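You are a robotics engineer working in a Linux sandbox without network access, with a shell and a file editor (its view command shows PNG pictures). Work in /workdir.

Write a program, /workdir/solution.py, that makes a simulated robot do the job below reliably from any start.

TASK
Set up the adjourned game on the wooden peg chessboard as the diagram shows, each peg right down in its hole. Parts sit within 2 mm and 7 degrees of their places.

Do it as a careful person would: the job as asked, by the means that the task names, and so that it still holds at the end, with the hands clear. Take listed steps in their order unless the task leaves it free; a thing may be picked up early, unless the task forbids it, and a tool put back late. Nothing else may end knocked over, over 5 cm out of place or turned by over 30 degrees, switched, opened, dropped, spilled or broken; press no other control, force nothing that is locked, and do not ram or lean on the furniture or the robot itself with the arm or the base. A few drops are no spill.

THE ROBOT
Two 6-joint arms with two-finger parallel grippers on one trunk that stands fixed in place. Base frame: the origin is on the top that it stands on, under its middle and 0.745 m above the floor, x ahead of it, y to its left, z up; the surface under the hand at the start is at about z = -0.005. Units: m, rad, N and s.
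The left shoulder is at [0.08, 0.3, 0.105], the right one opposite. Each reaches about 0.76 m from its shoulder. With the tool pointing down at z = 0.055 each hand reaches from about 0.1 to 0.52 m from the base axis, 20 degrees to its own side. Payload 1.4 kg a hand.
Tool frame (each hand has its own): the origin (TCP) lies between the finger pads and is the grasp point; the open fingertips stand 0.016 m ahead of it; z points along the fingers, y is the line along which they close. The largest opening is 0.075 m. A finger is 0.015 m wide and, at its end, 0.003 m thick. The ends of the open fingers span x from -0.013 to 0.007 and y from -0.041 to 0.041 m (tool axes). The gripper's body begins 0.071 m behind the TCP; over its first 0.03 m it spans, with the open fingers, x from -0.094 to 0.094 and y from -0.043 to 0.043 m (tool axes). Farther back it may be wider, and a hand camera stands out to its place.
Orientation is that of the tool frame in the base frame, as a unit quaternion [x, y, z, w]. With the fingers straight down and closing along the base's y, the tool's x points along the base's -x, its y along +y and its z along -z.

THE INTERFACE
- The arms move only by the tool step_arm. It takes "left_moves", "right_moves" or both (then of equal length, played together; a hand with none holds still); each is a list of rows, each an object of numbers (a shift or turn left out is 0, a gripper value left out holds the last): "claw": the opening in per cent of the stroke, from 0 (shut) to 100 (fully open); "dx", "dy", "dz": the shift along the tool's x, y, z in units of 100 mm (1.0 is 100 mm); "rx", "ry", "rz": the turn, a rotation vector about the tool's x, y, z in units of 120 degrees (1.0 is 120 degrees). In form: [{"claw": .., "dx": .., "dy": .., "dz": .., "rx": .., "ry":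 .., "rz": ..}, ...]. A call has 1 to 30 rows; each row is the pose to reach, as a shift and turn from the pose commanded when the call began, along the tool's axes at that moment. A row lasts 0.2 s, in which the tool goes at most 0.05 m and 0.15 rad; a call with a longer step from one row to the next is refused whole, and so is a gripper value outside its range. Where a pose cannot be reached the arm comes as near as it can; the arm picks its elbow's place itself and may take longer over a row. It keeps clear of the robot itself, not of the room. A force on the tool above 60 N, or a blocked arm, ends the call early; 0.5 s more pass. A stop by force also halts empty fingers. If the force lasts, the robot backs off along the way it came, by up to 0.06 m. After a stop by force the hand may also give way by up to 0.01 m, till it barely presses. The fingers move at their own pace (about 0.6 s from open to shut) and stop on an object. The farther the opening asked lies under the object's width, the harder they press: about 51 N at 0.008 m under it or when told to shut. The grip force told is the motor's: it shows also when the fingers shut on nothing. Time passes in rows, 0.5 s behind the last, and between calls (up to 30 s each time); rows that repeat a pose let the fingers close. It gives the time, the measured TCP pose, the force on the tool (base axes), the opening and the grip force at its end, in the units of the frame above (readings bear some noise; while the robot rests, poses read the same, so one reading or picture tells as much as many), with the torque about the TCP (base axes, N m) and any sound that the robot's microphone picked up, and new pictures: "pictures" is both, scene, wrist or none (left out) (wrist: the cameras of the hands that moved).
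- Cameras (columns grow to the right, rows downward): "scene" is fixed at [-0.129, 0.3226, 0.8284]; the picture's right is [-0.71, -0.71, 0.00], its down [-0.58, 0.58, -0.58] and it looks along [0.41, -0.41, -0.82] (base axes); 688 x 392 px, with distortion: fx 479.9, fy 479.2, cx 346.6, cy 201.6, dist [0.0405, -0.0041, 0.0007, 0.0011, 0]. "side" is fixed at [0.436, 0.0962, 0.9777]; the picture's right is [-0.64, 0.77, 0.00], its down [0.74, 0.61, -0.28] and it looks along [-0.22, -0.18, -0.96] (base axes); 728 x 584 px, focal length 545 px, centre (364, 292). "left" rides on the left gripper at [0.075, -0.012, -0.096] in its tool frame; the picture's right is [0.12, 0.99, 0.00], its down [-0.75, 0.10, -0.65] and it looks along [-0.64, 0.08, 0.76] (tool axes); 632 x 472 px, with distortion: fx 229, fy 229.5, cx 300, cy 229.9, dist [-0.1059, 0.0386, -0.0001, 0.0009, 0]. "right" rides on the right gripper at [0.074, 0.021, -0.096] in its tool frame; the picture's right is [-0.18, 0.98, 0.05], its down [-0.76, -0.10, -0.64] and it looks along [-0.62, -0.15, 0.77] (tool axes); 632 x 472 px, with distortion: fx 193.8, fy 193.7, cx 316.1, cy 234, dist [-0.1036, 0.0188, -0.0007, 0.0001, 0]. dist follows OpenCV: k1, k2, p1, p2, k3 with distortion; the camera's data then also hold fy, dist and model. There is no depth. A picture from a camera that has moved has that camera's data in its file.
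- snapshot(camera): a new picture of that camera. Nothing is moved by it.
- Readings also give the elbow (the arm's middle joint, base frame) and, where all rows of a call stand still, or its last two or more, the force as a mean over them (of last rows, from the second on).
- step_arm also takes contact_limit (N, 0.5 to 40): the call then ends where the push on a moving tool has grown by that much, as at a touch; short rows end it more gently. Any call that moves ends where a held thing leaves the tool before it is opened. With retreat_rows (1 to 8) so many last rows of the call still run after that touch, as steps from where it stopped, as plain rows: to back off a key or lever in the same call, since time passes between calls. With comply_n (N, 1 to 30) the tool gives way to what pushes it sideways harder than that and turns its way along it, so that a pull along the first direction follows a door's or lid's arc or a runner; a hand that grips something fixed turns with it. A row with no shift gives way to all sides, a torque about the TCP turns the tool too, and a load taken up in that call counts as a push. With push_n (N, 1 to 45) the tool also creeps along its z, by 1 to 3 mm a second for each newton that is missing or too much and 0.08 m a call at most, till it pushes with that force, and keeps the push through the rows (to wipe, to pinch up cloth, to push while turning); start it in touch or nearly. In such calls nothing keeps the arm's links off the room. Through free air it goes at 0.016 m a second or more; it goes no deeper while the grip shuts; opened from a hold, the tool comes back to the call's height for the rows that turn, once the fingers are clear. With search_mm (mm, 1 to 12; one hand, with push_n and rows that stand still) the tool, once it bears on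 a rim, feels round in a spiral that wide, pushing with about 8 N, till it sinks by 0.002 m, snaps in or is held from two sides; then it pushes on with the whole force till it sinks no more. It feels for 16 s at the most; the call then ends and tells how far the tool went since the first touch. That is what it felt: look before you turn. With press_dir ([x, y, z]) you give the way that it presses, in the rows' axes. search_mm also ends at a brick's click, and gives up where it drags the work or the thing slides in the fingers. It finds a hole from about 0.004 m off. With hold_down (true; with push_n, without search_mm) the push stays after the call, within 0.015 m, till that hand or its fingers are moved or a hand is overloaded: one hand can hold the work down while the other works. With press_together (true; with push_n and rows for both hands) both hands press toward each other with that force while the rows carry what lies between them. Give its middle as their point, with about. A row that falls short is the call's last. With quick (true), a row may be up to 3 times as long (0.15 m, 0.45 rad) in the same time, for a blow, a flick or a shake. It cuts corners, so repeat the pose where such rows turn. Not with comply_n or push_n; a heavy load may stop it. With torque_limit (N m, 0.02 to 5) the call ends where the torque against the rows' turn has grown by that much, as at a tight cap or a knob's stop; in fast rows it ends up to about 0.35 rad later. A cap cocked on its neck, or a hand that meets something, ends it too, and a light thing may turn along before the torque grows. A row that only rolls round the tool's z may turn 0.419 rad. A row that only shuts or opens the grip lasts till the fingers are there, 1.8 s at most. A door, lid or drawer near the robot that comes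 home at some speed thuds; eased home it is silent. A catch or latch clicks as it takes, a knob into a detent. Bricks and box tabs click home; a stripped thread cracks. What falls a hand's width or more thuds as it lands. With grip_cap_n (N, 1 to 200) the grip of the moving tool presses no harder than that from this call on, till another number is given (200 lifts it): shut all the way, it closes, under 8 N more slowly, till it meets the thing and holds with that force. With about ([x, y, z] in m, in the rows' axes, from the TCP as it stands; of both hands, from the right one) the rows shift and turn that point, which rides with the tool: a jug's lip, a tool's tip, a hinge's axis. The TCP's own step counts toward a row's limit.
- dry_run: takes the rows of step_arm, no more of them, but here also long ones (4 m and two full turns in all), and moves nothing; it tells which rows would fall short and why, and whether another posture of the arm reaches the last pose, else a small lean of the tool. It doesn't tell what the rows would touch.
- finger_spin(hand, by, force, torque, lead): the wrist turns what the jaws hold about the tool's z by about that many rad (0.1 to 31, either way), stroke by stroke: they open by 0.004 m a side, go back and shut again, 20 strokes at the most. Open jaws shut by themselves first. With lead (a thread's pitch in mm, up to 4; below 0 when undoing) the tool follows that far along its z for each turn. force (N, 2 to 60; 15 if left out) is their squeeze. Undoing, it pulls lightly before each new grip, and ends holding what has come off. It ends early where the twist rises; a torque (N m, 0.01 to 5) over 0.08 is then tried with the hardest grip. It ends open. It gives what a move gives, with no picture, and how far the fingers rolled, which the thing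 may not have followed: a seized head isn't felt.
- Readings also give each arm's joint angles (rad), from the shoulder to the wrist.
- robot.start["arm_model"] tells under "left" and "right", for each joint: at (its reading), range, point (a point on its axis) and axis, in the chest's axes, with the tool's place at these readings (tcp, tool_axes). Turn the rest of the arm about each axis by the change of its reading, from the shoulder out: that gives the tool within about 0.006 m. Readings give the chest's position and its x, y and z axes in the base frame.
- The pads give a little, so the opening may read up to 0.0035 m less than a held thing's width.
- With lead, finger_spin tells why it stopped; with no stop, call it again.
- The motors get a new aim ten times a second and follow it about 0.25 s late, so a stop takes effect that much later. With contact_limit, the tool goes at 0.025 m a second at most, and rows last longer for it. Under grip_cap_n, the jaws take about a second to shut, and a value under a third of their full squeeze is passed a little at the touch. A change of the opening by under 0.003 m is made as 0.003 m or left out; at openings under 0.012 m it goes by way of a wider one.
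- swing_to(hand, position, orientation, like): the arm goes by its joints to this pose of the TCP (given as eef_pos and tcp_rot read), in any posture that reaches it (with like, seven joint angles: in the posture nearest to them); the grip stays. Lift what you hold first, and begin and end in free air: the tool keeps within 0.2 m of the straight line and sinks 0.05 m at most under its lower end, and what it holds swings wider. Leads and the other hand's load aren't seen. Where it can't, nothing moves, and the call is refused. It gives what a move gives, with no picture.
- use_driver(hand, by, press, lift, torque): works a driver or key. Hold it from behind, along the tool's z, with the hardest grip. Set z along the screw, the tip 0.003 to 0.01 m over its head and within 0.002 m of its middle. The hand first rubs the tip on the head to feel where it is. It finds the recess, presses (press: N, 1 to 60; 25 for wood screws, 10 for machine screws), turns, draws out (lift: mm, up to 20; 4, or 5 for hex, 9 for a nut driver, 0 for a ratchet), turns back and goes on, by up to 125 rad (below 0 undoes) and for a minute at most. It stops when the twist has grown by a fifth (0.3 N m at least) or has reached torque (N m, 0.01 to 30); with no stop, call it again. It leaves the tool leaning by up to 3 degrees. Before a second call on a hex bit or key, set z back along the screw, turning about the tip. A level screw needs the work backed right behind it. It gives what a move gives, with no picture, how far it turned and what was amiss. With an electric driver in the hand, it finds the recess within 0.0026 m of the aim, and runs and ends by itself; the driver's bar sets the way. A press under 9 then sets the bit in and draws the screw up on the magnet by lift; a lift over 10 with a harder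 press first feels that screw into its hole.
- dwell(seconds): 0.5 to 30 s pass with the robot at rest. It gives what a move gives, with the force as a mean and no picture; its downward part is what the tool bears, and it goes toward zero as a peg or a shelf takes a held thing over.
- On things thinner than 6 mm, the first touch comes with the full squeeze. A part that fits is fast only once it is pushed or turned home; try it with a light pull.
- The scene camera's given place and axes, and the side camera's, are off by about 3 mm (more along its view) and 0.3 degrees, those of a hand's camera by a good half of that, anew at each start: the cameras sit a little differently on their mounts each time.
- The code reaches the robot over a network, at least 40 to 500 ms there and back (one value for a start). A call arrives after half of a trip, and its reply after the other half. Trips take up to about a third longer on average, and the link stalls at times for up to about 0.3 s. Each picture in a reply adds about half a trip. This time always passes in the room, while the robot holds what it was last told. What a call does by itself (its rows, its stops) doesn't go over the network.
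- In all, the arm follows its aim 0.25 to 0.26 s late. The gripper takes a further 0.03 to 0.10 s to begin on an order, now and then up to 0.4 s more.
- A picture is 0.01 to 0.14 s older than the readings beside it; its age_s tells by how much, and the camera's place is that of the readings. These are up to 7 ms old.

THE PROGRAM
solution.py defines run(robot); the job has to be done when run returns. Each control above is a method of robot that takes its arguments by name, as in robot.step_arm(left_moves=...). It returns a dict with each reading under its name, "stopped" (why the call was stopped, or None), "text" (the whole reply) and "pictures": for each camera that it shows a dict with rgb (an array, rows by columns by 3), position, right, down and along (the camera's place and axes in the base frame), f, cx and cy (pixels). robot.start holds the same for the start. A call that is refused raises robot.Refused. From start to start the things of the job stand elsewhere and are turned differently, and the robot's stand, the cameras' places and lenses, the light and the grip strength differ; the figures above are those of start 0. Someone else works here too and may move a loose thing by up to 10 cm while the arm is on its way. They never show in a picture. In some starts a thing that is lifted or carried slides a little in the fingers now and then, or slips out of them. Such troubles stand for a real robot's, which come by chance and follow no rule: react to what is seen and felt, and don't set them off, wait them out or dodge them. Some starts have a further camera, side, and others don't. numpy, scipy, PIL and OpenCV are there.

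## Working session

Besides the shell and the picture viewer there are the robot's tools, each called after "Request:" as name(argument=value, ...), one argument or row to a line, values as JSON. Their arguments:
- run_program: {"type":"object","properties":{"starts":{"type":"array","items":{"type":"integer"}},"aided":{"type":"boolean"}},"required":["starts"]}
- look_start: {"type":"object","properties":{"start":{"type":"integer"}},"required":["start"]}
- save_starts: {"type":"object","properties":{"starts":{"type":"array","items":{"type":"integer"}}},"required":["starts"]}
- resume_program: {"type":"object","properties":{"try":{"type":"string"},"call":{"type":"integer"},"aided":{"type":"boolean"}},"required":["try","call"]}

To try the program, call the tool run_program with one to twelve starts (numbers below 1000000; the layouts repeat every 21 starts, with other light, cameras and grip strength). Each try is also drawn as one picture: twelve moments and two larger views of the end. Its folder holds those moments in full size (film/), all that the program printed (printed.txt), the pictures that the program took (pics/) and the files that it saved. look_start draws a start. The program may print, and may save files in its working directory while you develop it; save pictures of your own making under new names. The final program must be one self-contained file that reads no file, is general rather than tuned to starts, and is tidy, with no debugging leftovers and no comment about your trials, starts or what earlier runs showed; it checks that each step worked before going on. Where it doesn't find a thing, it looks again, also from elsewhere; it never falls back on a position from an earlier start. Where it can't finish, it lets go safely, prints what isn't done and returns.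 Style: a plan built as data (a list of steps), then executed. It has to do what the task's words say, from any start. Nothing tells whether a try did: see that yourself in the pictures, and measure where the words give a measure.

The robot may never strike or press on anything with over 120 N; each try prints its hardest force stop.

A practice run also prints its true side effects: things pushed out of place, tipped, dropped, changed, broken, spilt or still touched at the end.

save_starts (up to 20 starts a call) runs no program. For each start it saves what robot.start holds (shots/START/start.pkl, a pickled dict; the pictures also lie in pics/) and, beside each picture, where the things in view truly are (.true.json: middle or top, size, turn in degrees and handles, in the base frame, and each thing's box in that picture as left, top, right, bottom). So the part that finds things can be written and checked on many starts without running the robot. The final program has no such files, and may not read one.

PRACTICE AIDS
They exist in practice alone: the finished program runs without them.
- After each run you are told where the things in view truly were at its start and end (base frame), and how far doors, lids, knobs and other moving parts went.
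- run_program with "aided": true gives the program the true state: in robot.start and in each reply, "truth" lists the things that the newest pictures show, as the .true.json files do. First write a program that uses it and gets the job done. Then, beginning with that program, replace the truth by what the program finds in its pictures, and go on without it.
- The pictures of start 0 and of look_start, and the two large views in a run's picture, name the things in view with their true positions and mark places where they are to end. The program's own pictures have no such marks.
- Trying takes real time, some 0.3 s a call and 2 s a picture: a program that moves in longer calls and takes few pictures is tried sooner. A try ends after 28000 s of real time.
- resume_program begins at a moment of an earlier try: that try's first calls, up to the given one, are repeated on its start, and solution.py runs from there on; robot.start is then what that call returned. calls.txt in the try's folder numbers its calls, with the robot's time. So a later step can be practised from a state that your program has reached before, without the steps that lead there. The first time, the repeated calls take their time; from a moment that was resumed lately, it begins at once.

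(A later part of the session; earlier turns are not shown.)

```bash
cd /workdir; wc -l src/*.py; cat src/90_job.py
```

```text
   153 src/10_geometry.py
   150 src/20_shapes.py
   205 src/30_view.py
    95 src/35_reading.py
    49 src/40_table.py
   285 src/45_pieces.py
   142 src/50_scene.py
   302 src/60_arm.py
    43 src/70_survey.py
   217 src/75_planning.py
   269 src/80_handling.py
   285 src/90_job.py
  2195 total


# ---------------------------------------------------------------- the job

ROUNDS, MOST_FAILURES = 4, 24   # passes over the open squares, and failed moves in all


class Job:
    def __init__(self, robot):
        self.scene = Scene()
        self.arms = self.scene.arms = [Arm(robot, hand, self.scene) for hand in HANDS]
        self.views = []
        self.position = {}      # (colour, kind) by (file, rank), as the diagram shows
        self.failures = 0

    def park(self, but=None):
        for arm in sorted(self.arms, key=lambda arm: abs(arm.tool[1, 3])):
            if arm is not but and abs(arm.aim - arm.rest).max() > 0.03:
                arm.travel(arm.rest)

    def survey(self, points, distance, count, normal=Z, arms=None, enough=0.0):
        """Takes pictures of the points from several sides."""
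        views = []
        for arm, q in choose_views(arms or self.arms, points, normal, distance, count, enough):
            try:
                self.park(but=arm)
                arm.travel(q, STROKE)
                views.append(arm.look())
            except Failed as reason:
                print(f"Leaving out a viewpoint: {reason}")
        return views

    def find_board(self):
        """Finds the board, calibrates both arms on it and reads which side is White's."""
        scene = self.scene
        for count in (2, 4, 8):
            if scene.board is None:
                self.views += self.survey(grid(np.arange(0.2, 0.46, 0.04), np.arange(-0.45, 0.4, 0.04)), 0.3, count)
        if scene.board is None:
            raise Failed("the board was not found")
        for wanted in (5, 8, 11):
            for arm, _ in itertools.product(self.arms, range(3)):
                arm.other.choose_rest()
                if len(arm.sightings) < wanted:
                    self.views += self.survey(scene.board_points(), 0.2, wanted + 2 - len(arm.sightings), arms=[arm])
            match = label_match([(view, view.pose @ view.board_in_camera) for view in self.views
                                 if view.board_in_camera is not None])
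            note("board", round(match, 2), [round(arm.scatter(), 2) for arm in self.arms])
            if wanted == 5 and max(arm.scatter() for arm in self.arms) > 3.5:
                print("The board was moved between two pictures; measuring it anew")
                self.views, self.arms[0].sightings, self.arms[1].sightings = [], [], []
            elif abs(match) > 0.1:
                break
        else:
            raise Failed("the board's labels could not be read")
        scene.anchored = True
        half_turn = turn(Z, np.pi * (match < 0))
        scene.board = scene.board @ half_turn
        for view in self.views:
            view.refresh()
            if view.board_in_camera is not None:
                view.board_in_camera = view.board_in_camera @ half_turn

    def read_card(self):
        """Finds the card behind the board and reads the position from its diagram."""
        scene, sightings, views = self.scene, [], list(self.views)
        foot, yaw = combinations(np.arange(0.42, 0.65, 0.02), np.arange(-20, 21, 5) * DEG)
        planes = leaning_plane(foot, scene.site[1], yaw)
        for attempt in range(5):
            found = [(view, find_checker(view, planes, CARD_SQUARE)) for view in views]
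            sightings += [(view, card) for view, card in found
                          if card is not None and abs(card[2, 1] - np.sin(CARD_LEAN)) < 0.08]
            if sightings:
                places = np.array([origin(card) for _, card in sightings])
                apart = length(places[:, None] - places)
                central = apart.sum(1).argmin()
                scene.card = sightings[central][1]
                agreeing = list(itertools.compress(sightings, apart[central] < 0.02))
                self.position = attempt and read_diagram(agreeing) or {}
                if self.position:
                    return
                card, span = scene.card, np.linspace(-4, 4, 7) * CARD_SQUARE
            else:
                card = leaning_plane(0.5, scene.site[1]) @ shift(y=0.16)
                span = np.linspace(-0.3, 0.3, 9)
            views = self.survey(apply(card, grid(span, span)), 0.22, 3 + attempt, card[:3, 2])
        raise Failed("the diagram could not be read")

    def work_area(self, step, spot=None, radius=np.inf, border=0.0):
        """A grid over the part of the table where pieces may be, within radius of the spot."""
        middle = np.zeros(2) if spot is None else spot[:2]
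        low = np.maximum(middle - radius, (0.03, self.scene.site[1] - 0.41))
        high = np.minimum(middle + radius, (0.6, self.scene.site[1] + 0.39 + border))
        return grid(*(np.arange(*ends, step) for ends in zip(low, high)))

    def missing(self):
        known = Counter((piece.colour, piece.kind) for piece in self.scene.pieces)
        return list((Counter(self.position.values()) - known).elements())

    def recheck(self, pieces, views, decide):
        """Fits known pieces to new views; returns those in doubt or, to decide, forgets the gone ones."""
        scene, doubtful = self.scene, []
        for piece in pieces:
            near = best_views(views, scene, piece.at(PEG + 0.003), 6)
            if scene.on_board(piece):
                near = [view.tied_to(scene.board) for view in near]
            seen = fit_piece(piece, near, scene, SEATED if piece.upright else LOOSE)
            note("check", piece, seen)
            score = seen.score * scene.footing(seen)
            unchanged = length(seen.at(0) - piece.at(0)) < (0.0025 if scene.on_board(piece) else 0.004)
            if not decide and not (len(near) >= 2 and score > SURE and unchanged):
                doubtful.append(piece)
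            elif score < LIKELY:
                scene.pieces.remove(piece)
            else:
                piece.frame, piece.score = seen.frame, seen.score
        return doubtful

    def seek(self, area, views, decide):
        """Adds the missing pieces that show in the area; returns those in doubt."""
        sought, doubtful = self.missing(), []
        found = assign(find_candidates(views, self.scene, area, sought, len(sought) < 4), sought) if sought else []
        note("found", found)
        for piece, lead in found:
            plain = piece.score > SURE + 0.15 * (piece.kind == "knight") and lead > 0.12
            sure = plain or decide and piece.score > LIKELY and lead > 0.04
            (self.scene.pieces if sure else doubtful).append(piece)
        return doubtful

    def take_stock(self, spot=None):
        """Finds where all pieces are now, looking round the spot first and everywhere if need be."""
        scene = self.scene
        for radius in [0.16] * (spot is not None) + [np.inf] * 2:
            points = self.work_area(0.03, spot, radius)
            points = points[apply(inv(scene.card), points)[..., 2] > -0.07]
            views, self.views = self.views, []
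            views += self.survey(points, 0.25, 18, enough=0.02) if np.isinf(radius) else self.survey(points, 0.2, 6)
            for view in views:
                view.refresh()
            if np.isinf(radius):
                scene.trays = find_trays(views, self.work_area(0.0015, border=0.12),
                                         [Box(scene.board, BOARD_SIZE), *POLE, *ARM_STANDS])
            area = self.work_area(0.003, spot, radius)
            known = [piece for piece in scene.pieces if length((points - piece.middle)[:, :2]).min() < 0.03]
            known = self.recheck(known, views, False)
            doubtful = known + self.seek(area, views, False)
            if doubtful:
                close = [piece.middle + grid([-0.015, 0.015], [-0.015, 0.015]) for piece in doubtful]
                views += self.survey(close, 0.15, min(2 + len(doubtful), 8))
                self.recheck(known, views, True)
                self.seek(area, views, True)
            scene.seen_free += [piece.middle for piece in scene.pieces if not scene.on_board(piece)]
            if not self.missing():
                return

    def piece_for(self, square):
        """The loose piece that goes to this square; like pieces share out their squares by distance."""
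        scene, wanted = self.scene, self.position[square]
        squares = [other for other in self.open_squares() if self.position[other] == wanted]
        done = [scene.seated(other) for other in self.position if other not in self.open_squares()]
        pieces = [piece for piece in scene.pieces if (piece.colour, piece.kind) == wanted and piece not in done]
        ways = [length(piece.middle - origin(scene.hole(other))) ** 2 for other in squares for piece in pieces]
        pairs = zip(*linear_sum_assignment(np.reshape(ways, (len(squares), len(pieces)))))
        return next((pieces[column] for row, column in pairs if squares[row] == square), None)

    def open_squares(self):
        return [square for square, wanted in self.position.items()
                if str(self.scene.seated(square)) != " ".join(wanted)]

    def turned_knight(self, square):
        """The knight on this square if it does not face the h file, else None."""
        piece = self.scene.seated(square)
        if piece and piece.kind == "knight" and piece.frame[:3, 0] @ self.scene.board[:3, 0] < np.cos(6 * DEG):
            return piece
        return None

    def clear_hands(self):
        """Gets both hands into free air and empty; returns where a piece was set aside, if one was."""
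        spot = None
        for arm in sorted(self.arms, key=lambda arm: arm.held is not None):
            for _ in range(5):
                try:
                    arm.send_to(arm.q)
                    arm.rise()
                    if arm.held:
                        self.park(but=arm)
                        set_aside(arm)
                        spot = origin(arm.tool)
                    break
                except Failed as reason:
                    print(f"Freeing the {arm.hand} hand: {reason}")
            if arm.held:
                set_down(arm)
                spot = origin(arm.tool)
        return spot

    def fill(self, square):
        """Brings the right piece to a square, looking again and trying anew where a move fails."""
        before = self.failures
        for count in range(8):
            piece = self.piece_for(square) or self.turned_knight(square)
            hopeful = piece and self.failures < min(before + 3, MOST_FAILURES)
            move = hopeful and plan_move(self.scene, piece, square, count)
            if not move:
                note("left", piece)
                return
            note("move", move, square)
            try:
                self.park(but=move.arm)
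                for action in actions(move):
                    action(move)
            except Failed as reason:
                if isinstance(reason, OutOfReach) and not move.arm.held:
                    print(f"Planning anew: {reason}")
                    continue
                print(f"Trying anew: {reason}")
                self.failures += 1
                move.arm.barred.append(move.arm.solve(move.pick.tool))
                spot = origin(move.arm.tool)
                aside = self.clear_hands()
                self.take_stock(None if self.failures == before + 2 else spot if aside is None else aside)
            else:
                if not move.into_hole:      # it may have rolled
                    self.take_stock(origin(move.arm.tool))

    def check_board(self):
        self.take_stock(origin(self.scene.board))

    def describe(self, square):
        return f"{' '.join(self.position[square])} on {'abcdefgh'[square[0]]}{square[1] + 1}"


# ---------------------------------------------------------------- the plan

@dataclass
class Step:
    name: str
    action: Callable
    vital: bool = False     # the later steps of its plan cannot do without it


def opening_plan(job):
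    return [Step("raise the hands", job.park),
            Step("find the board", job.find_board, vital=True),
            Step("read the diagram", job.read_card, vital=True),
            Step("find the pieces", job.take_stock)]


def setting_plan(job):
    """A step for each open square, standing pieces and short ones first, and a look at the result."""
    def order(square):
        piece, (colour, kind) = job.piece_for(square), job.position[square]
        return not (piece and piece.upright), HEIGHT[kind], colour

    return [Step(f"put the {job.describe(square)}", partial(job.fill, square))
            for square in sorted(job.open_squares(), key=order)] + [Step("check the board", job.check_board)]


def closing_plan(job):
    return [Step("let go", job.clear_hands), Step("take the hands away", job.park)]


def execute(plan, job):
    """Runs the steps in turn; after one that fails, the hands are freed first."""
    for step in plan:
        try:
            step.action()
        except Exception as reason:
            print(f"Could not {step.name}: {reason}")
            note("trace")
            with suppress(Exception):
                job.clear_hands()
            if step.vital:
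                return


def run(robot):
    job = Job(robot)
    execute(opening_plan(job), job)
    for _ in range(ROUNDS):
        if job.open_squares():
            execute(setting_plan(job), job)
    execute(closing_plan(job), job)
    left = [job.describe(square) for square in job.open_squares()] if job.position else ["the whole position"]
    print(f"Not done: {', '.join(left)}" if left else "The position is set up")
```

```bash
cd /workdir; cat src/80_handling.py
```

```text
# ---------------------------------------------------------------- handling a piece

SWING_GRIP, FIRM_GRIP = 9, 35       # N
EMPTY = 0.006                       # fingers closer than this hold no piece properly
SEEN = 0.2                          # the least score of a piece that counts as seen
LAYING_GAP = 0.004                  # room for the fingertips under a piece that is to be laid down
# Rounds of offsets (mm, toward the camera and across) at which the peg tries for its hole.
HOLE_SEARCH = [[(0, 0)], [(0, 0), (3.5, 0), (-3.5, 0)],
               [(2, 3), (-2, 3), (-2, -3), (2, -3), (7, 0), (-7, 0)]]


def look_at(arm, piece):
    """The piece as a new picture shows it, moved only along the surface under it."""
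    return fit_piece(piece, [arm.look()], arm.scene, LEVEL, about=pose(position=piece.middle), slack=1e-4)


def pick_up(move):
    """Looks at the piece from just above, closes the fingers on it and lifts it."""
    arm, piece, tool, planned = move.arm, move.piece, move.pick.tool, move.piece.frame
    back = unit(Z - tool[2, 1] * tool[:3, 1])
    top = max(piece.at(HEIGHT[piece.kind])[2], piece.at(move.grip.height)[2] + 0.014)
    entry = pose(position=back * (top - tool[2, 3] + FINGER_TIP + 0.004))
    arm.go_above(tool, move.pick.opening)
    arm.line(shift(z=0.015) @ entry @ tool, 0.012)
    seen = look_at(arm, piece)
    note("pick", piece, seen)
    if seen.score < max(SEEN, 0.45 * piece.score) or length(seen.middle - piece.middle) > 0.008:
        raise Failed(f"the {piece} does not show where it was")
    tool = seen.frame @ inv(planned) @ tool
    play = (move.pick.opening - move.grip.width) / 2
    arm.settle(entry @ tool, (0.0012, max(0.0005, play / 4), 0.004), back)
    arm.settle(tool, (0.0018, max(0.0015, play / 3), 0.002), back)
    miss = origin(inv(arm.tool) @ tool)
    if max(length(miss[:2]), miss[2]) > 0.0045:
        raise Failed(f"the fingers stopped {length(miss) / MM:.0f} mm off the {piece}")
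    arm.set_opening(0, grip_cap_n=FIRM_GRIP if move.swing_to is None else SWING_GRIP)
    note("grip", miss / MM, round(arm.opening / MM, 1))
    if arm.opening < EMPTY:
        arm.set_opening(move.pick.opening)
        raise Failed(f"the fingers missed the {piece}")
    arm.scene.pieces.remove(piece)
    arm.held = replace(seen, frame=shift(miss[0], 0, miss[2]) @ inv(move.grip.tool))
    arm.line(shift(z=0.02) @ arm.tool)
    arm.rise()


def fit_held(move, view, spread, leans=(0,), turns=(0,), across=(0,), along=(0,)):
    """The held piece's best fit, tried turned about the tool's x and y and shifted along its x and z."""
    held, tool = move.arm.held, move.arm.tool
    pivot = pose(position=held.at(move.grip.height))
    starts = [tool @ pivot @ nudge(six) for six in itertools.product(leans, turns, [0], across, [0], along)]
    fits = [fit_piece(held.moved(start @ inv(pivot)), [view], move.arm.scene, spread, about=start, slack=1e-4)
            for start in starts]
    return max(fits, key=lambda fit: fit.score).moved(inv(tool))


def measure_held(move):
    """Looks how the piece sits in the fingers; it may have slid or turned."""
    view, leans = move.arm.look(), vec(0, -7, 7) * DEG
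    seen = fit_held(move, view, PINCHED, leans, across=(0, -0.004, 0.004))
    if seen.score < 0.4:
        turned = fit_held(move, view, PINCHED, leans, np.arange(-32, 33, 8) * DEG, along=(0, 0.008))
        seen = turned if turned.score > seen.score + 0.12 else seen
    note("held", move.arm, seen)
    if seen.score > SEEN / 2:
        move.arm.held = seen
    return view


def measure_slant(move, turns):
    """Looks with the other hand's camera by about which of turns the piece has swung."""
    holder, shifts = move.arm, (0, -0.005, 0.005)
    view = holder.other.look()
    view.free *= holder.other.free_picture(holder.opening, inv(view.tool) @ holder.tool)
    seen = fit_held(move, view, SLIDING, turns=turns, across=shifts, along=shifts)
    note("side", move.arm, seen)
    holder.held = seen if seen.score > SEEN else fit_held(move, holder.look(), SLIDING, turns=turns)


def slant_of(held):
    return np.arctan2(held.axis[0], -held.axis[2])


def swing(move):
    """Turns the piece peg down in the fingers by pushing its foot with the other hand."""
    holder, pusher = move.arm, move.arm.other
    side = np.sign(holder.stand[1, 3])
    facing = turn(Y, -135 * DEG) @ turn(X, -90 * DEG * side) @ shift(-FINGER_FRONT, 0, -0.004)

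    def beside_foot(angle, gap):
        held = holder.held
        pivot = held.at(move.grip.height)
        lever = held.at(0.004 + move.grip.height / 4) + gap * np.cross(held.axis, Y) - pivot
        return holder.tool @ pose(position=pivot + apply(turn(Y, angle), lever)) @ facing

    holder.travel(holder.solve(shift(0.25, 0, 0.19) @ turn(Z, -17 * DEG * side) @ DOWN
                               @ turn(Y, -10 * DEG) @ turn(X, 48 * DEG * side)))
    measure_held(move)
    pusher.travel(pusher.solve(beside_foot(0, 0.024) @ shift(z=-0.06)), 0)
    for attempt in range(3):
        angle, lag = slant_of(holder.held) - move.swing_to, np.zeros(3)
        if angle > -12 * DEG:
            break
        try:
            pusher.line(beside_foot(0, 0.024) @ shift(z=-0.035))
            pusher.line(beside_foot(0, 0.024))
            for share in (0.1, 0.4, 0.7, 1, 1):
                target = beside_foot(share * (angle - attempt * 8 * DEG), 0.009)
                pusher.line(pose(position=lag) @ target, 0.003)
                lag = np.clip(lag + 0.7 * origin(target - pusher.tool), -0.02, 0.02)
            note("pushed", lag / MM, origin(target - pusher.tool) / MM)
            pusher.line(beside_foot(angle, 0.028))
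        finally:
            pusher.line(pusher.tool @ shift(z=-0.06))
        measure_slant(move, np.arange(0, angle - 20 * DEG, -12 * DEG))
    holder.set_opening(0, grip_cap_n=FIRM_GRIP)
    pusher.travel(pusher.rest)


def carry(move):
    """Brings the piece over the best of the move's places, following the board if that has moved.

    Where the piece is held so that its own hole is out of reach, another one serves as a stopover.
    """
    arm, scene, unseen = move.arm, move.arm.scene, move.into_hole
    for _ in range(6):
        board = scene.board
        places = (board @ inv(move.board) if move.into_hole else shift(z=LAYING_GAP)) @ move.places
        move.put, = put_stances(arm, None, places, [inv(arm.held.frame)], arm.opening + 0.002, move.place_costs)
        if not np.isfinite(move.put.cost):
            if move.into_hole:
                move.places, crowding = free_holes(scene, scene.pieces)
                move.board, move.place_costs = board, np.repeat(crowding, len(TURNS))
            continue
        try:
            arm.go_above(move.put.tool)
        except OutOfReach:
            continue
        axis = arm.held.axis
        if move.into_hole and measure_held(move).board_in_camera is None and unseen:
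            unseen = False
            for _, q in choose_views([arm], scene.board_points(), Z, 0.2, 1):
                arm.travel(q)
                arm.look()
        elif scene.board is board and length(arm.held.axis - axis) < 8 * DEG:
            return
    raise Failed(f"the {arm.held} cannot be put down as it is held")


def lower(arm, tool, lowest):
    """Lowers the hand past a pose until the piece bears on something; returns how far past."""
    depth = -np.inf
    for goal in np.arange(0.003, lowest, 0.003):
        arm.line(shift(z=-goal) @ tool, 0.004)
        before, depth = depth, tool[2, 3] - arm.tool[2, 3]
        if depth < min(goal - 0.003, before + 0.001):
            return depth
    raise Failed(f"the {arm.held} met no bottom")


def sight_seat(move, board):
    """Hovers over the hole and returns the frame that the piece is to have in it."""
    arm = move.arm
    arm.line(shift(z=0.028) @ move.put.tool, 0.012)
    view = measure_held(move)
    here = arm.scene.board if view.board_in_camera is None else view.pose @ view.board_in_camera
    if board_shift(board, here) > 0.008:
        raise Failed("the board has moved")
    return here @ inv(board) @ move.put.frame


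def feel_board(arm, seat):
    """Sets the peg on the board beside its hole, which tells how far from the camera the piece is."""
    tool = shift(z=PEG + 0.006) @ seat @ inv(arm.held.frame)
    sight = arm.held.at(PEG) - origin(arm.mount)
    sides = pose(position=np.outer([0.008, -0.008], unit(np.cross(tool[:3, :3] @ sight, Z)))) @ tool
    tool = sides[arm.scene.clearance(arm, arm.solve(sides), arm.opening).argmax()]
    arm.line(shift(z=0.005) @ tool)
    lower(arm, tool, 0.028)
    height = arm.held.moved(arm.tool).at(0)[2] - seat[2, 3] - PEG
    arm.held = arm.held.moved(pose(position=-height * sight / (arm.tool[2, :3] @ sight)))
    note("felt", round(height / MM, 1))
    arm.line(shift(z=0.008) @ arm.tool)


def insert(move):
    """Lines the peg up with its hole, tries round about where it misses, and presses it home."""
    arm, board = move.arm, move.arm.scene.board
    for offsets in HOLE_SEARCH:
        seat = sight_seat(move, board)
        feel_board(arm, seat)
        for x, y in offsets:
            tool = shift(z=PEG) @ seat @ inv(arm.held.frame)
            tool = pose(position=apply(turn(Z, heading(tool[:3, 0])), vec(x, y, 0) * MM)) @ tool
            arm.settle(shift(z=0.003) @ tool, (0.0008, 0.0008, np.inf))
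            depth = lower(arm, tool, PEG + 0.013)
            note("down", (x, y), round(depth / MM, 1), origin(arm.tool - tool) / MM)
            if depth > 0.003:
                arm.line(shift(z=-PEG - 0.008) @ tool, 0.004)
                note("press", origin(arm.tool - tool) / MM)
                if tool[2, 3] - arm.tool[2, 3] > PEG - 0.0025:
                    return
            arm.line(shift(z=depth + 0.009) @ arm.tool)
    raise Failed(f"the peg of the {arm.held} did not find its hole")


def lay(move):
    """Lowers the piece onto the table."""
    move.arm.line(shift(z=0.012) @ move.put.tool, 0.012)
    move.arm.line(shift(z=-0.002 - LAYING_GAP) @ move.put.tool, 0.004)
    move.put.frame = shift(z=-LAYING_GAP) @ move.put.frame


def release(arm, opening):
    arm.line(arm.tool)      # takes the push off
    arm.held = None
    arm.set_opening(opening)
    arm.line(shift(z=0.02) @ arm.tool)
    arm.rise()


def let_go(move):
    """Opens the fingers and draws back."""
    move.piece = replace(move.piece, frame=move.put.frame)
    move.arm.scene.pieces.append(move.piece)
    release(move.arm, move.put.opening)


def check_seat(move):
    """Looks whether the piece has stayed in its hole."""
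    seen = look_at(move.arm, move.piece)
    note("put", move.piece, seen)
    if length(seen.middle - move.piece.middle) > min(0.004, 0.03 * seen.score - 0.002):
        raise Failed(f"the {move.piece} does not show where it was put")


def set_down(arm):
    """Lowers the held piece onto what is under it, however it hangs, and lets go."""
    centres, radii = arm.hand_spheres(arm.opening, arm.held)
    points = apply(arm.tool, centres)
    arm.line(shift(z=(arm.scene.surface(points) + radii - points[:, 2]).max()) @ arm.tool)
    release(arm, min(arm.opening + 0.016, STROKE))


def set_aside(arm):
    """Sets the held piece down on a free part of the table."""
    askew = (slant_of(arm.held) + np.pi / 4) % (np.pi / 2) - np.pi / 4
    attitude = DOWN @ turn(Y, np.clip(askew, -25 * DEG, 20 * DEG))
    centres, radii = arm.hand_spheres(arm.opening, arm.held)
    spots, crowding = free_spots(arm.scene, arm.scene.pieces)
    tools = shift(*spots[:, :2].T, (radii - apply(attitude, centres)[:, 2]).max())[:, None] \
        @ turn(Z, np.arange(0, 360, 30) * DEG) @ attitude
    tools = tools.reshape(-1, 4, 4)
    costs = pose_costs(arm, None, tools, arm.opening)[0].reshape(-1, 12)
    costs += (crowding + np.minimum(costs, 12).mean(1))[:, None]    # room to take it up from any side
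    if not np.isfinite(costs).any():
        raise OutOfReach(f"there is no free place for the {arm.held}")
    arm.go_above(tools[costs.argmin()])
    arm.line(shift(z=0.015) @ tools[costs.argmin()])
    set_down(arm)


def actions(move):
    """The steps of a move, each a function of the move."""
    turning = [] if move.swing_to is None else [swing]
    placing = [insert, let_go, check_seat] if move.into_hole else [lay, let_go]
    return [pick_up, *turning, carry, *placing]
```

```bash
cd /workdir; cat src/75_planning.py; cat src/50_scene.py
```

```text
# ---------------------------------------------------------------- planning a move

# Heights (mm) at which a piece is taken: by the body, and by the head where it is to swing.
GRIP_HEIGHTS = {"pawn": (30, 32), "rook": (37, 40), "knight": (33, 37), "bishop": (35, 41),
                "queen": (41, 51), "king": (43, 53)}
# Points (x, z in mm) of the pads that may meet it, each with a cost for being near their edge.
PAD_POINTS = [(-1, 7, 0), (-2.5, 9.5, 0.7), (2, 11, 2), (-4.5, 11, 2), (2.5, 12.5, 6), (-4, 12.5, 6)]
GRIP_WIDTH = 0.014
SWING_COST, STOPOVER_COST = 3, 10
TURNS = np.arange(-180, 180, 10) * DEG      # of a piece about its axis when it is put down


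@dataclass
class Grip:
    """How the fingers hold a piece.

    A slant below zero has the peg toward the hand's camera. spin turns the hand round the
    piece's axis, and a twist of a quarter turn has the fingers close along that axis.
    """
    height: float
    slant: float
    pad: np.ndarray
    cost: float = 0.0
    swings: bool = False
    width: float = GRIP_WIDTH
    spin: float = 0.0
    twist: float = 0.0

    @property
    def tool(self):
        """The tool's pose in the piece's frame."""
        return shift(z=self.height) @ turn(Z, self.spin) @ DOWN @ turn(X, self.twist) \
            @ turn(Y, self.slant) @ pose(position=-self.pad)


def grips_for(kind):
    """Lists of grips of one width each: by body or head, then by the foot, then end to end."""
    body, head = GRIP_HEIGHTS[kind]
    pads = [(vec(x, 0, z) * MM, cost) for x, z, cost in PAD_POINTS]
    usual = [Grip(height * MM, slant * DEG, pad, cost + (height == head and slant > -40),
                  height == head and slant <= -40 and pad[0] < -0.002)
             for height in (body, head) for pad, cost in pads for slant in range(-120, 101, 10)]
    if kind == "knight":        # by the cheeks, or by nose and mane
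        for spins, width, cost in (((0, 180), 0.01, 0), ((90, 270), 0.019, 8)):
            yield [replace(grip, spin=spin * DEG, width=width, cost=grip.cost + cost / (1 + 3 * grip.swings))
                   for grip in usual for spin in spins]
    else:
        yield usual
    yield [Grip(0.0115, way * slant * DEG, pad, cost + 5, width=0.02)
           for pad, cost in pads[:4] for slant in range(60, 121, 10) for way in (1, -1)]
    yield [Grip(HEIGHT[kind] / 2, 0, pad, cost + 7, width=HEIGHT[kind], twist=way * twist * DEG)
           for pad, cost in pads[:4] for twist in range(80, 101, 5) for way in (1, -1)]


def pose_costs(arm, piece, tools, width):
    """The cost of having the hand at each pose, and the opening that it has best there."""
    q = arm.solve(tools)
    margin = np.minimum(joint_margin(q), joint_margin(arm.solve(shift(z=0.025) @ tools)) + 0.02)
    costs, openings = np.full(len(tools), np.inf), np.zeros(len(tools))
    usable = np.flatnonzero((margin > 0.04) & (tools[:, 2, 2] < -0.7) & (abs(tools[:, 2, 1]) < 0.45))
    reach = length(origin(tools) - origin(arm.stand))
    base = (np.maximum(0.15 - margin, 0) / 0.08) ** 2 + (np.maximum(reach - 0.35, 0) / 0.12) ** 2 \
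        + ((tools[:, 2, 0] + 0.15) / 0.35) ** 2 + (tools[:, 2, 1] / 0.2) ** 2
    for solids, scale in (KEEP_CLEAR + arm.other.rods(arm.other.rest), 0.009), ([arm.scene.side_card()], 0.018):
        base[usable] += ((0.03 - arm.gaps(q[usable], width + 0.01, None, solids)) / scale) ** 2
    for posture in arm.barred:
        base += 12 * np.exp(-(length(q - posture) / 0.35) ** 2
                            - (length(origin(tools) - origin(arm.tool_at(posture))) / 0.03) ** 2)

    def gaps(poses, opening):
        return arm.scene.clearance(arm, arm.solve(poses), opening, ignore=piece, alone=True)

    for play in (0.007, 0.004, 0.002, 0.001):
        opening = min(width + 2 * play, STROKE)
        gap = gaps(shift(z=0.006) @ tools[usable], opening)
        tight = gap < 0.0055
        gap[tight] -= gaps(tools[usable[tight]], opening) < -0.001
        cost = base[usable] + ((0.007 - np.minimum(gap, play)) / 0.002) ** 2
        better = (gap > -0.001) & (cost < costs[usable])
        costs[usable[better]], openings[usable[better]] = cost[better], opening
        usable = usable[gap < play * 0.6]
    return costs, openings


@dataclass
class Stance:
    """A pose of the hand at which a piece is taken or let go, and the piece's frame there."""
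    cost: float
    tool: np.ndarray
    opening: float
    frame: np.ndarray


def best_stances(arm, piece, frames, holds, width=GRIP_WIDTH, extra=0.0):
    """For each hold (the tool in the piece's frame), the best stance among the piece's frames."""
    tools = frames @ np.array(holds)[:, None]
    costs, openings = (column.reshape(len(holds), -1)
                       for column in pose_costs(arm, piece, tools.reshape(-1, 4, 4), width))
    costs += extra
    return [Stance(costs[best], tools[best], openings[best], frames[best[1]])
            for best in enumerate(costs.argmin(1))]


def pick_stances(arm, piece, grips):
    holds, width = [grip.tool for grip in grips], grips[0].width
    if piece.kind == "knight" and width < 0.02:
        return best_stances(arm, piece, piece.frame @ turn(Z, vec(0, -8, 8) * DEG), holds, width, (0, 1, 1))
    frames = frame_along(piece.axis, origin(piece.frame)) @ turn(Z, np.arange(0, 360, 6) * DEG)
    return best_stances(arm, piece, frames, holds, width)


def put_stances(arm, piece, places, holds, width=GRIP_WIDTH, place_costs=0.0):
    frames = places[:, None] @ turn(Z, TURNS)
    return best_stances(arm, piece, frames.reshape(-1, 4, 4), holds, width, place_costs)


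def uncrowded(points, solids, room):
    """Which of the points have this much room, and a cost for each that has little more."""
    gap = np.min([solid.distance(points) for solid in solids] + [np.ones(len(points))], 0)
    return gap > room, 6 * np.maximum(1.5 - gap[gap > room] / room, 0)


def free_spots(scene, pieces):
    """Points of the table where a piece can lie, and how crowded each is."""
    points = grid(np.arange(0.13, 0.45, 0.02), scene.site[1] + np.arange(-0.32, 0.3, 0.02), 0.0085)
    points = points.reshape(-1, 3)
    free, crowding = uncrowded(points, pieces + scene.blocks() + scene.surroundings([]), 0.04)
    return points[free], crowding


def free_holes(scene, pieces):
    """Holes of the board where a piece can stand, and how crowded each is."""
    places = scene.hole(combinations(range(8), range(8)))
    free, crowding = uncrowded(origin(places) + 0.03 * Z, pieces, 0.022)
    return places[free], crowding


def stopovers(scene, piece, giver, taker):
    """Free places where one arm can leave a piece and the next can take it up well."""
    head, pad = GRIP_HEIGHTS[piece.kind][1] * MM, vec(-2.5, 0, 9.5) * MM
    others = [other for other in scene.pieces if other is not piece]
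    if piece.upright:
        (places, costs), slants = free_holes(scene, others + [piece]), (-20, -20)
    else:
        spots, crowding = free_spots(scene, others)
        places = pose(position=spots)[:, None] @ turn(Z, np.arange(0, 360, 30) * DEG) \
            @ turn(X, 94 * DEG) @ shift(z=-0.03)
        places, costs, slants = places.reshape(-1, 4, 4), np.repeat(crowding, 12), (90, -90)
    for arm, slant in zip((giver, taker), slants):
        tools = places[:, None] @ turn(Z, np.arange(0, 360, 30) * DEG) @ Grip(head, slant * DEG, pad).tool
        costs += pose_costs(arm, piece, tools.reshape(-1, 4, 4), GRIP_WIDTH)[0].reshape(-1, 12).min(1)
    return places[[k for k in np.argsort(costs)[:3] if np.isfinite(costs[k])]]


@dataclass
class Move:
    """One arm takes a piece, perhaps has it swung to another slant, and puts it at one of places."""
    cost: float
    arm: Arm
    piece: Piece
    grip: Grip
    pick: Stance
    swing_to: float | None
    places: np.ndarray
    place_costs: np.ndarray
    put: Stance | None = None

    def __post_init__(self):
        self.board = self.arm.scene.board
        self.into_hole = self.places[0, 2, 2] > 0.9


def moves_to(arm, piece, grips, picks, places, place_costs=0.0, extra=0.0):
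    """Every way for an arm to bring the piece to one of the places."""
    ways = [(grip, pick, None) for grip, pick in zip(grips, picks) if np.isfinite(pick.cost)]
    if not ways or not len(places):
        return []
    grip, pick, _ = min(ways, key=lambda way: (not way[0].swings, 3 * way[0].cost + way[1].cost))
    ways += [(grip, pick, slant * DEG) for slant in (-25, -15, -5) if grip.swings]
    holds = [(grip if slant is None else replace(grip, slant=slant)).tool for grip, _, slant in ways]
    puts = put_stances(arm, piece, places, holds, grip.width, place_costs)
    swing_cost = SWING_COST + 2 * grip.cost     # a poor grip is worse when it is a light one
    return [Move(extra + grip.cost + pick.cost + put.cost + swing_cost * (slant is not None),
                 arm, piece, grip, pick, slant, places, place_costs)
            for (grip, pick, slant), put in zip(ways, puts) if np.isfinite(put.cost)]


def plan_move(scene, piece, square, moves_made=0):
    """The best move that brings a piece to its square, or to a stopover on the way; else None.

    A knight is to face the h file, as in the diagram; where that takes a second move, it is
    first set down in its hole turned.
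    """
    hole, there = scene.hole(square)[None], scene.seated(square) is piece
    centres, radii = replace(piece, frame=hole[0]).spheres()
    taken = any((other.distance(centres) < radii).any() for other in scene.pieces if other is not piece)
    if taken and not scene.on_board(piece):
        return None
    place_costs = np.where((TURNS != 0) & (piece.kind == "knight"), np.inf if there else 4 + 2.5 * abs(TURNS), 0)
    hanging = Grip(GRIP_HEIGHTS[piece.kind][1] * MM, -20 * DEG, 0.01 * Z).tool
    onward = {arm: STOPOVER_COST * (1 + moves_made / 2) + put_stances(arm, piece, hole, [hanging])[0].cost
              for arm in scene.arms}
    places_for, moves = cache(partial(stopovers, scene, piece)), []

    def promising(cost):
        return cost < min((move.cost for move in moves), default=np.inf)

    for grips in grips_for(piece.kind):
        picks = {arm: pick_stances(arm, piece, grips) for arm in scene.arms if promising(grips[0].cost)}
        for arm in () if taken else picks:
            moves += moves_to(arm, piece, grips, picks[arm], hole, place_costs)
        for giver, taker in () if there else itertools.product(picks, scene.arms):
            if promising(grips[0].cost + onward[taker] + min(pick.cost for pick in picks[giver])):
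                moves += moves_to(giver, piece, grips, picks[giver], places_for(giver, taker), extra=onward[taker])
    return min(moves, key=lambda move: move.cost, default=None)


# ---------------------------------------------------------------- what is in the way

SAFE_HEIGHT = 0.07      # loose things on the table are lower than this
POLE = [Rod(-0.03 * Z, 0.01 * Z, 0.06), Rod(0 * Z, Z, 0.028)]
ARM_STANDS = [solid for base in ARM_BASE.values() for solid in (
    Box(shift(0.058, base[1], 0.02), (0.09, 0.22, 0.04)), Rod(base + 0.03 * Z, base + 0.1 * Z, 0.048))]
# About the zone round the robot that its controller keeps the hands out of.
KEEP_CLEAR = [Rod(-0.03 * Z, 0.006 * Z, 0.069), POLE[1]] + [solid for base in ARM_BASE.values() for solid in (
    Box(shift(*base[:2], 0.058), (0.078, 0.236, 0.1)), Rod(base, base + (0.01, 0, 0.105), 0.05))]


def leaning_plane(foot_x, foot_y=0.0, yaw=0.0):
    """Frame of a card's face that leans away from the robot, its origin on the table."""
    return shift(foot_x, foot_y) @ turn(Z, yaw - np.pi / 2) @ turn(X, CARD_LEAN)


class Scene:
    """What is known of the table."""

    def __init__(self):
        self.site = vec(0.31, 0, 0)     # the middle of the work area: where the board was first seen
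        self.board = None
        self.card = None
        self.trays = []
        self.pieces = []
        self.seen_free = []             # points where pieces were found
        self.arms = []
        self.anchored = False

    def anchor(self):
        """Fits the board's place and both arms' calibration together."""
        arms = [arm for arm in self.arms if arm.sightings]
        misfits = [arm.misfit() for arm in arms]

        def split(values):
            return shift(*values[:2]) @ turn(Z, values[2]), values[3:].reshape(len(arms), -1)

        def errors(values):
            world_shift, terms = split(values)
            return np.concatenate([f(row, world_shift) for f, row in zip(misfits, terms)])

        start = np.concatenate([np.zeros(3)] + [arm.terms for arm in arms])
        world_shift, terms = split(least_squares(errors, start, x_scale="jac", max_nfev=20).x)
        self.board = world_shift @ self.board
        self.site = origin(self.board)
        for arm, row in zip(arms, terms):
            arm.terms = row
            arm.sightings = [(*sighting[:3], self.board) for sighting in arm.sightings]

    def hole(self, square):
        """The frame of a piece that sits right down on a (file, rank) square."""
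        file, rank = square
        return self.board @ shift((file - 3.5) * SQUARE, (rank - 3.5) * SQUARE, -PEG)

    def seated(self, square):
        """The piece that sits right down in the square's hole, or None."""
        return next((piece for piece in self.pieces if piece.axis[2] > np.cos(7 * DEG)
                     and length(origin(piece.frame) - origin(self.hole(square))) < 0.003), None)

    def board_points(self):
        span = np.linspace(-0.11, 0.11, 7)
        return apply(self.board, grid(span, span))

    def on_board(self, piece):
        return (abs(apply(inv(self.board), piece.middle)[:2]) < BOARD_SIZE[:2] / 2).all()

    def move_board(self, board):
        """Takes a new pose for the board; the pieces on it go along."""
        for piece in filter(self.on_board, self.pieces):
            piece.frame = board @ inv(self.board) @ piece.frame
        self.board = board

    def blocks(self):
        return self.trays + ([] if self.board is None else [Box(self.board, BOARD_SIZE)])

    def surface(self, points):
        """Height of what a piece would rest on at these points."""
        return np.max([block.size[2] * (block.distance(points * [1, 1, 0] + 0.005 * Z) < 0)
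                       for block in self.blocks()], 0)

    def footing(self, piece):
        """1 for a piece that rests on something, less the more it floats or is sunk in."""
        corners = np.vstack(PARTS[piece.kind])
        points = apply(piece.frame, corners)
        gaps = np.min([block.distance(points) for block in self.blocks()], 0)
        in_hole = piece.upright & (corners[:, 2] < PEG) & (gaps < 0)
        gap = np.minimum(np.where(in_hole, 0, gaps), points[:, 2]).min()
        return 1 / np.hypot(1, (gap / 0.006) ** 2)

    def in_sight(self, eye, points):
        clear = np.ones(points.shape[:-1], bool)
        low = points[..., 2] < BOARD_SIZE[2]
        for block in self.blocks():
            clear[low] &= block.entry(eye, points[low]) > 1
        return clear

    def overlapped(self, eye, points, piece):
        """Whether points of a piece are in one line of sight with any other piece."""
        others = [other.spheres() for other in self.pieces if 0.002 < other.distance(piece.middle) < 0.09]
        if not others:
            return np.zeros(len(points), bool)
        centres, radii = (np.concatenate(column) for column in zip(*others))
        along = unit(points - eye) @ (centres - eye).T
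        return (length(centres - eye) ** 2 - along ** 2 < radii ** 2).any(1)

    def connectors(self):
        """The parts that stand in the foam tray."""
        return [Box(tray.frame @ shift(z=0.02), tray.size + (-0.02, -0.024, 0.02))
                for tray in self.trays if tray.size is FOAM_SIZE]

    def card_box(self):
        return Box(self.card @ shift(0.058, -0.01, 0.002), (0.43, 0.33, 0.05))

    def side_card(self, edge=-np.inf):
        """Where a second card may lean, to the left of the diagram and of y = edge."""
        return Box(leaning_plane(0.445, max(edge, self.site[1] + 0.29) + 2), (4, 4, 1))

    def surroundings(self, known_free):
        """The robot's own stand, the card, and bounds for what lies beyond the work area.

        The bounds give way to the points in known_free and to those where pieces were seen.
        """
        x, y, _ = np.transpose([[0.42, -0.39, 0], [0.42, 0.45, 0], self.site + (0.11, -0.38, 0),
                                *self.seen_free, *known_free])
        solids = POLE + ARM_STANDS + self.connectors() + [
            Box(shift(0, y.min() - 0.04) @ turn(X, -np.pi / 2), (4, 4, 1)),
            Box(shift(0, y.max() + 0.04) @ turn(X, np.pi / 2), (4, 4, 1)),
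            Box(shift(-0.23, self.site[1] - 0.61, 0.19), (1, 0.5, 0.13))]       # the window sill
        far = x.max() + 0.015
        if self.card is None:
            return solids + [Box(leaning_plane(far), (4, 4, 1))]
        return solids + [self.card_box(), self.side_card(y[x > 0.425].max(initial=-1) + 0.06),
                         Box(leaning_plane(max(far, self.card[0, 3] - 0.06)), (4, 4, 1))]

    def clearance(self, arm, q, opening, held=None, floor=0, ignore=None, known_free=(), alone=False):
        """The arm's least gap to anything in each posture; if alone, with the other arm at rest."""
        solids = self.surroundings(known_free) + self.blocks() + [Box(shift(z=floor), (4, 4, 1))]
        solids += [piece for piece in self.pieces if piece is not ignore]
        solids += arm.other.rods(arm.other.rest if alone else arm.other.q)
        return arm.gaps(q, opening, held, solids)
```

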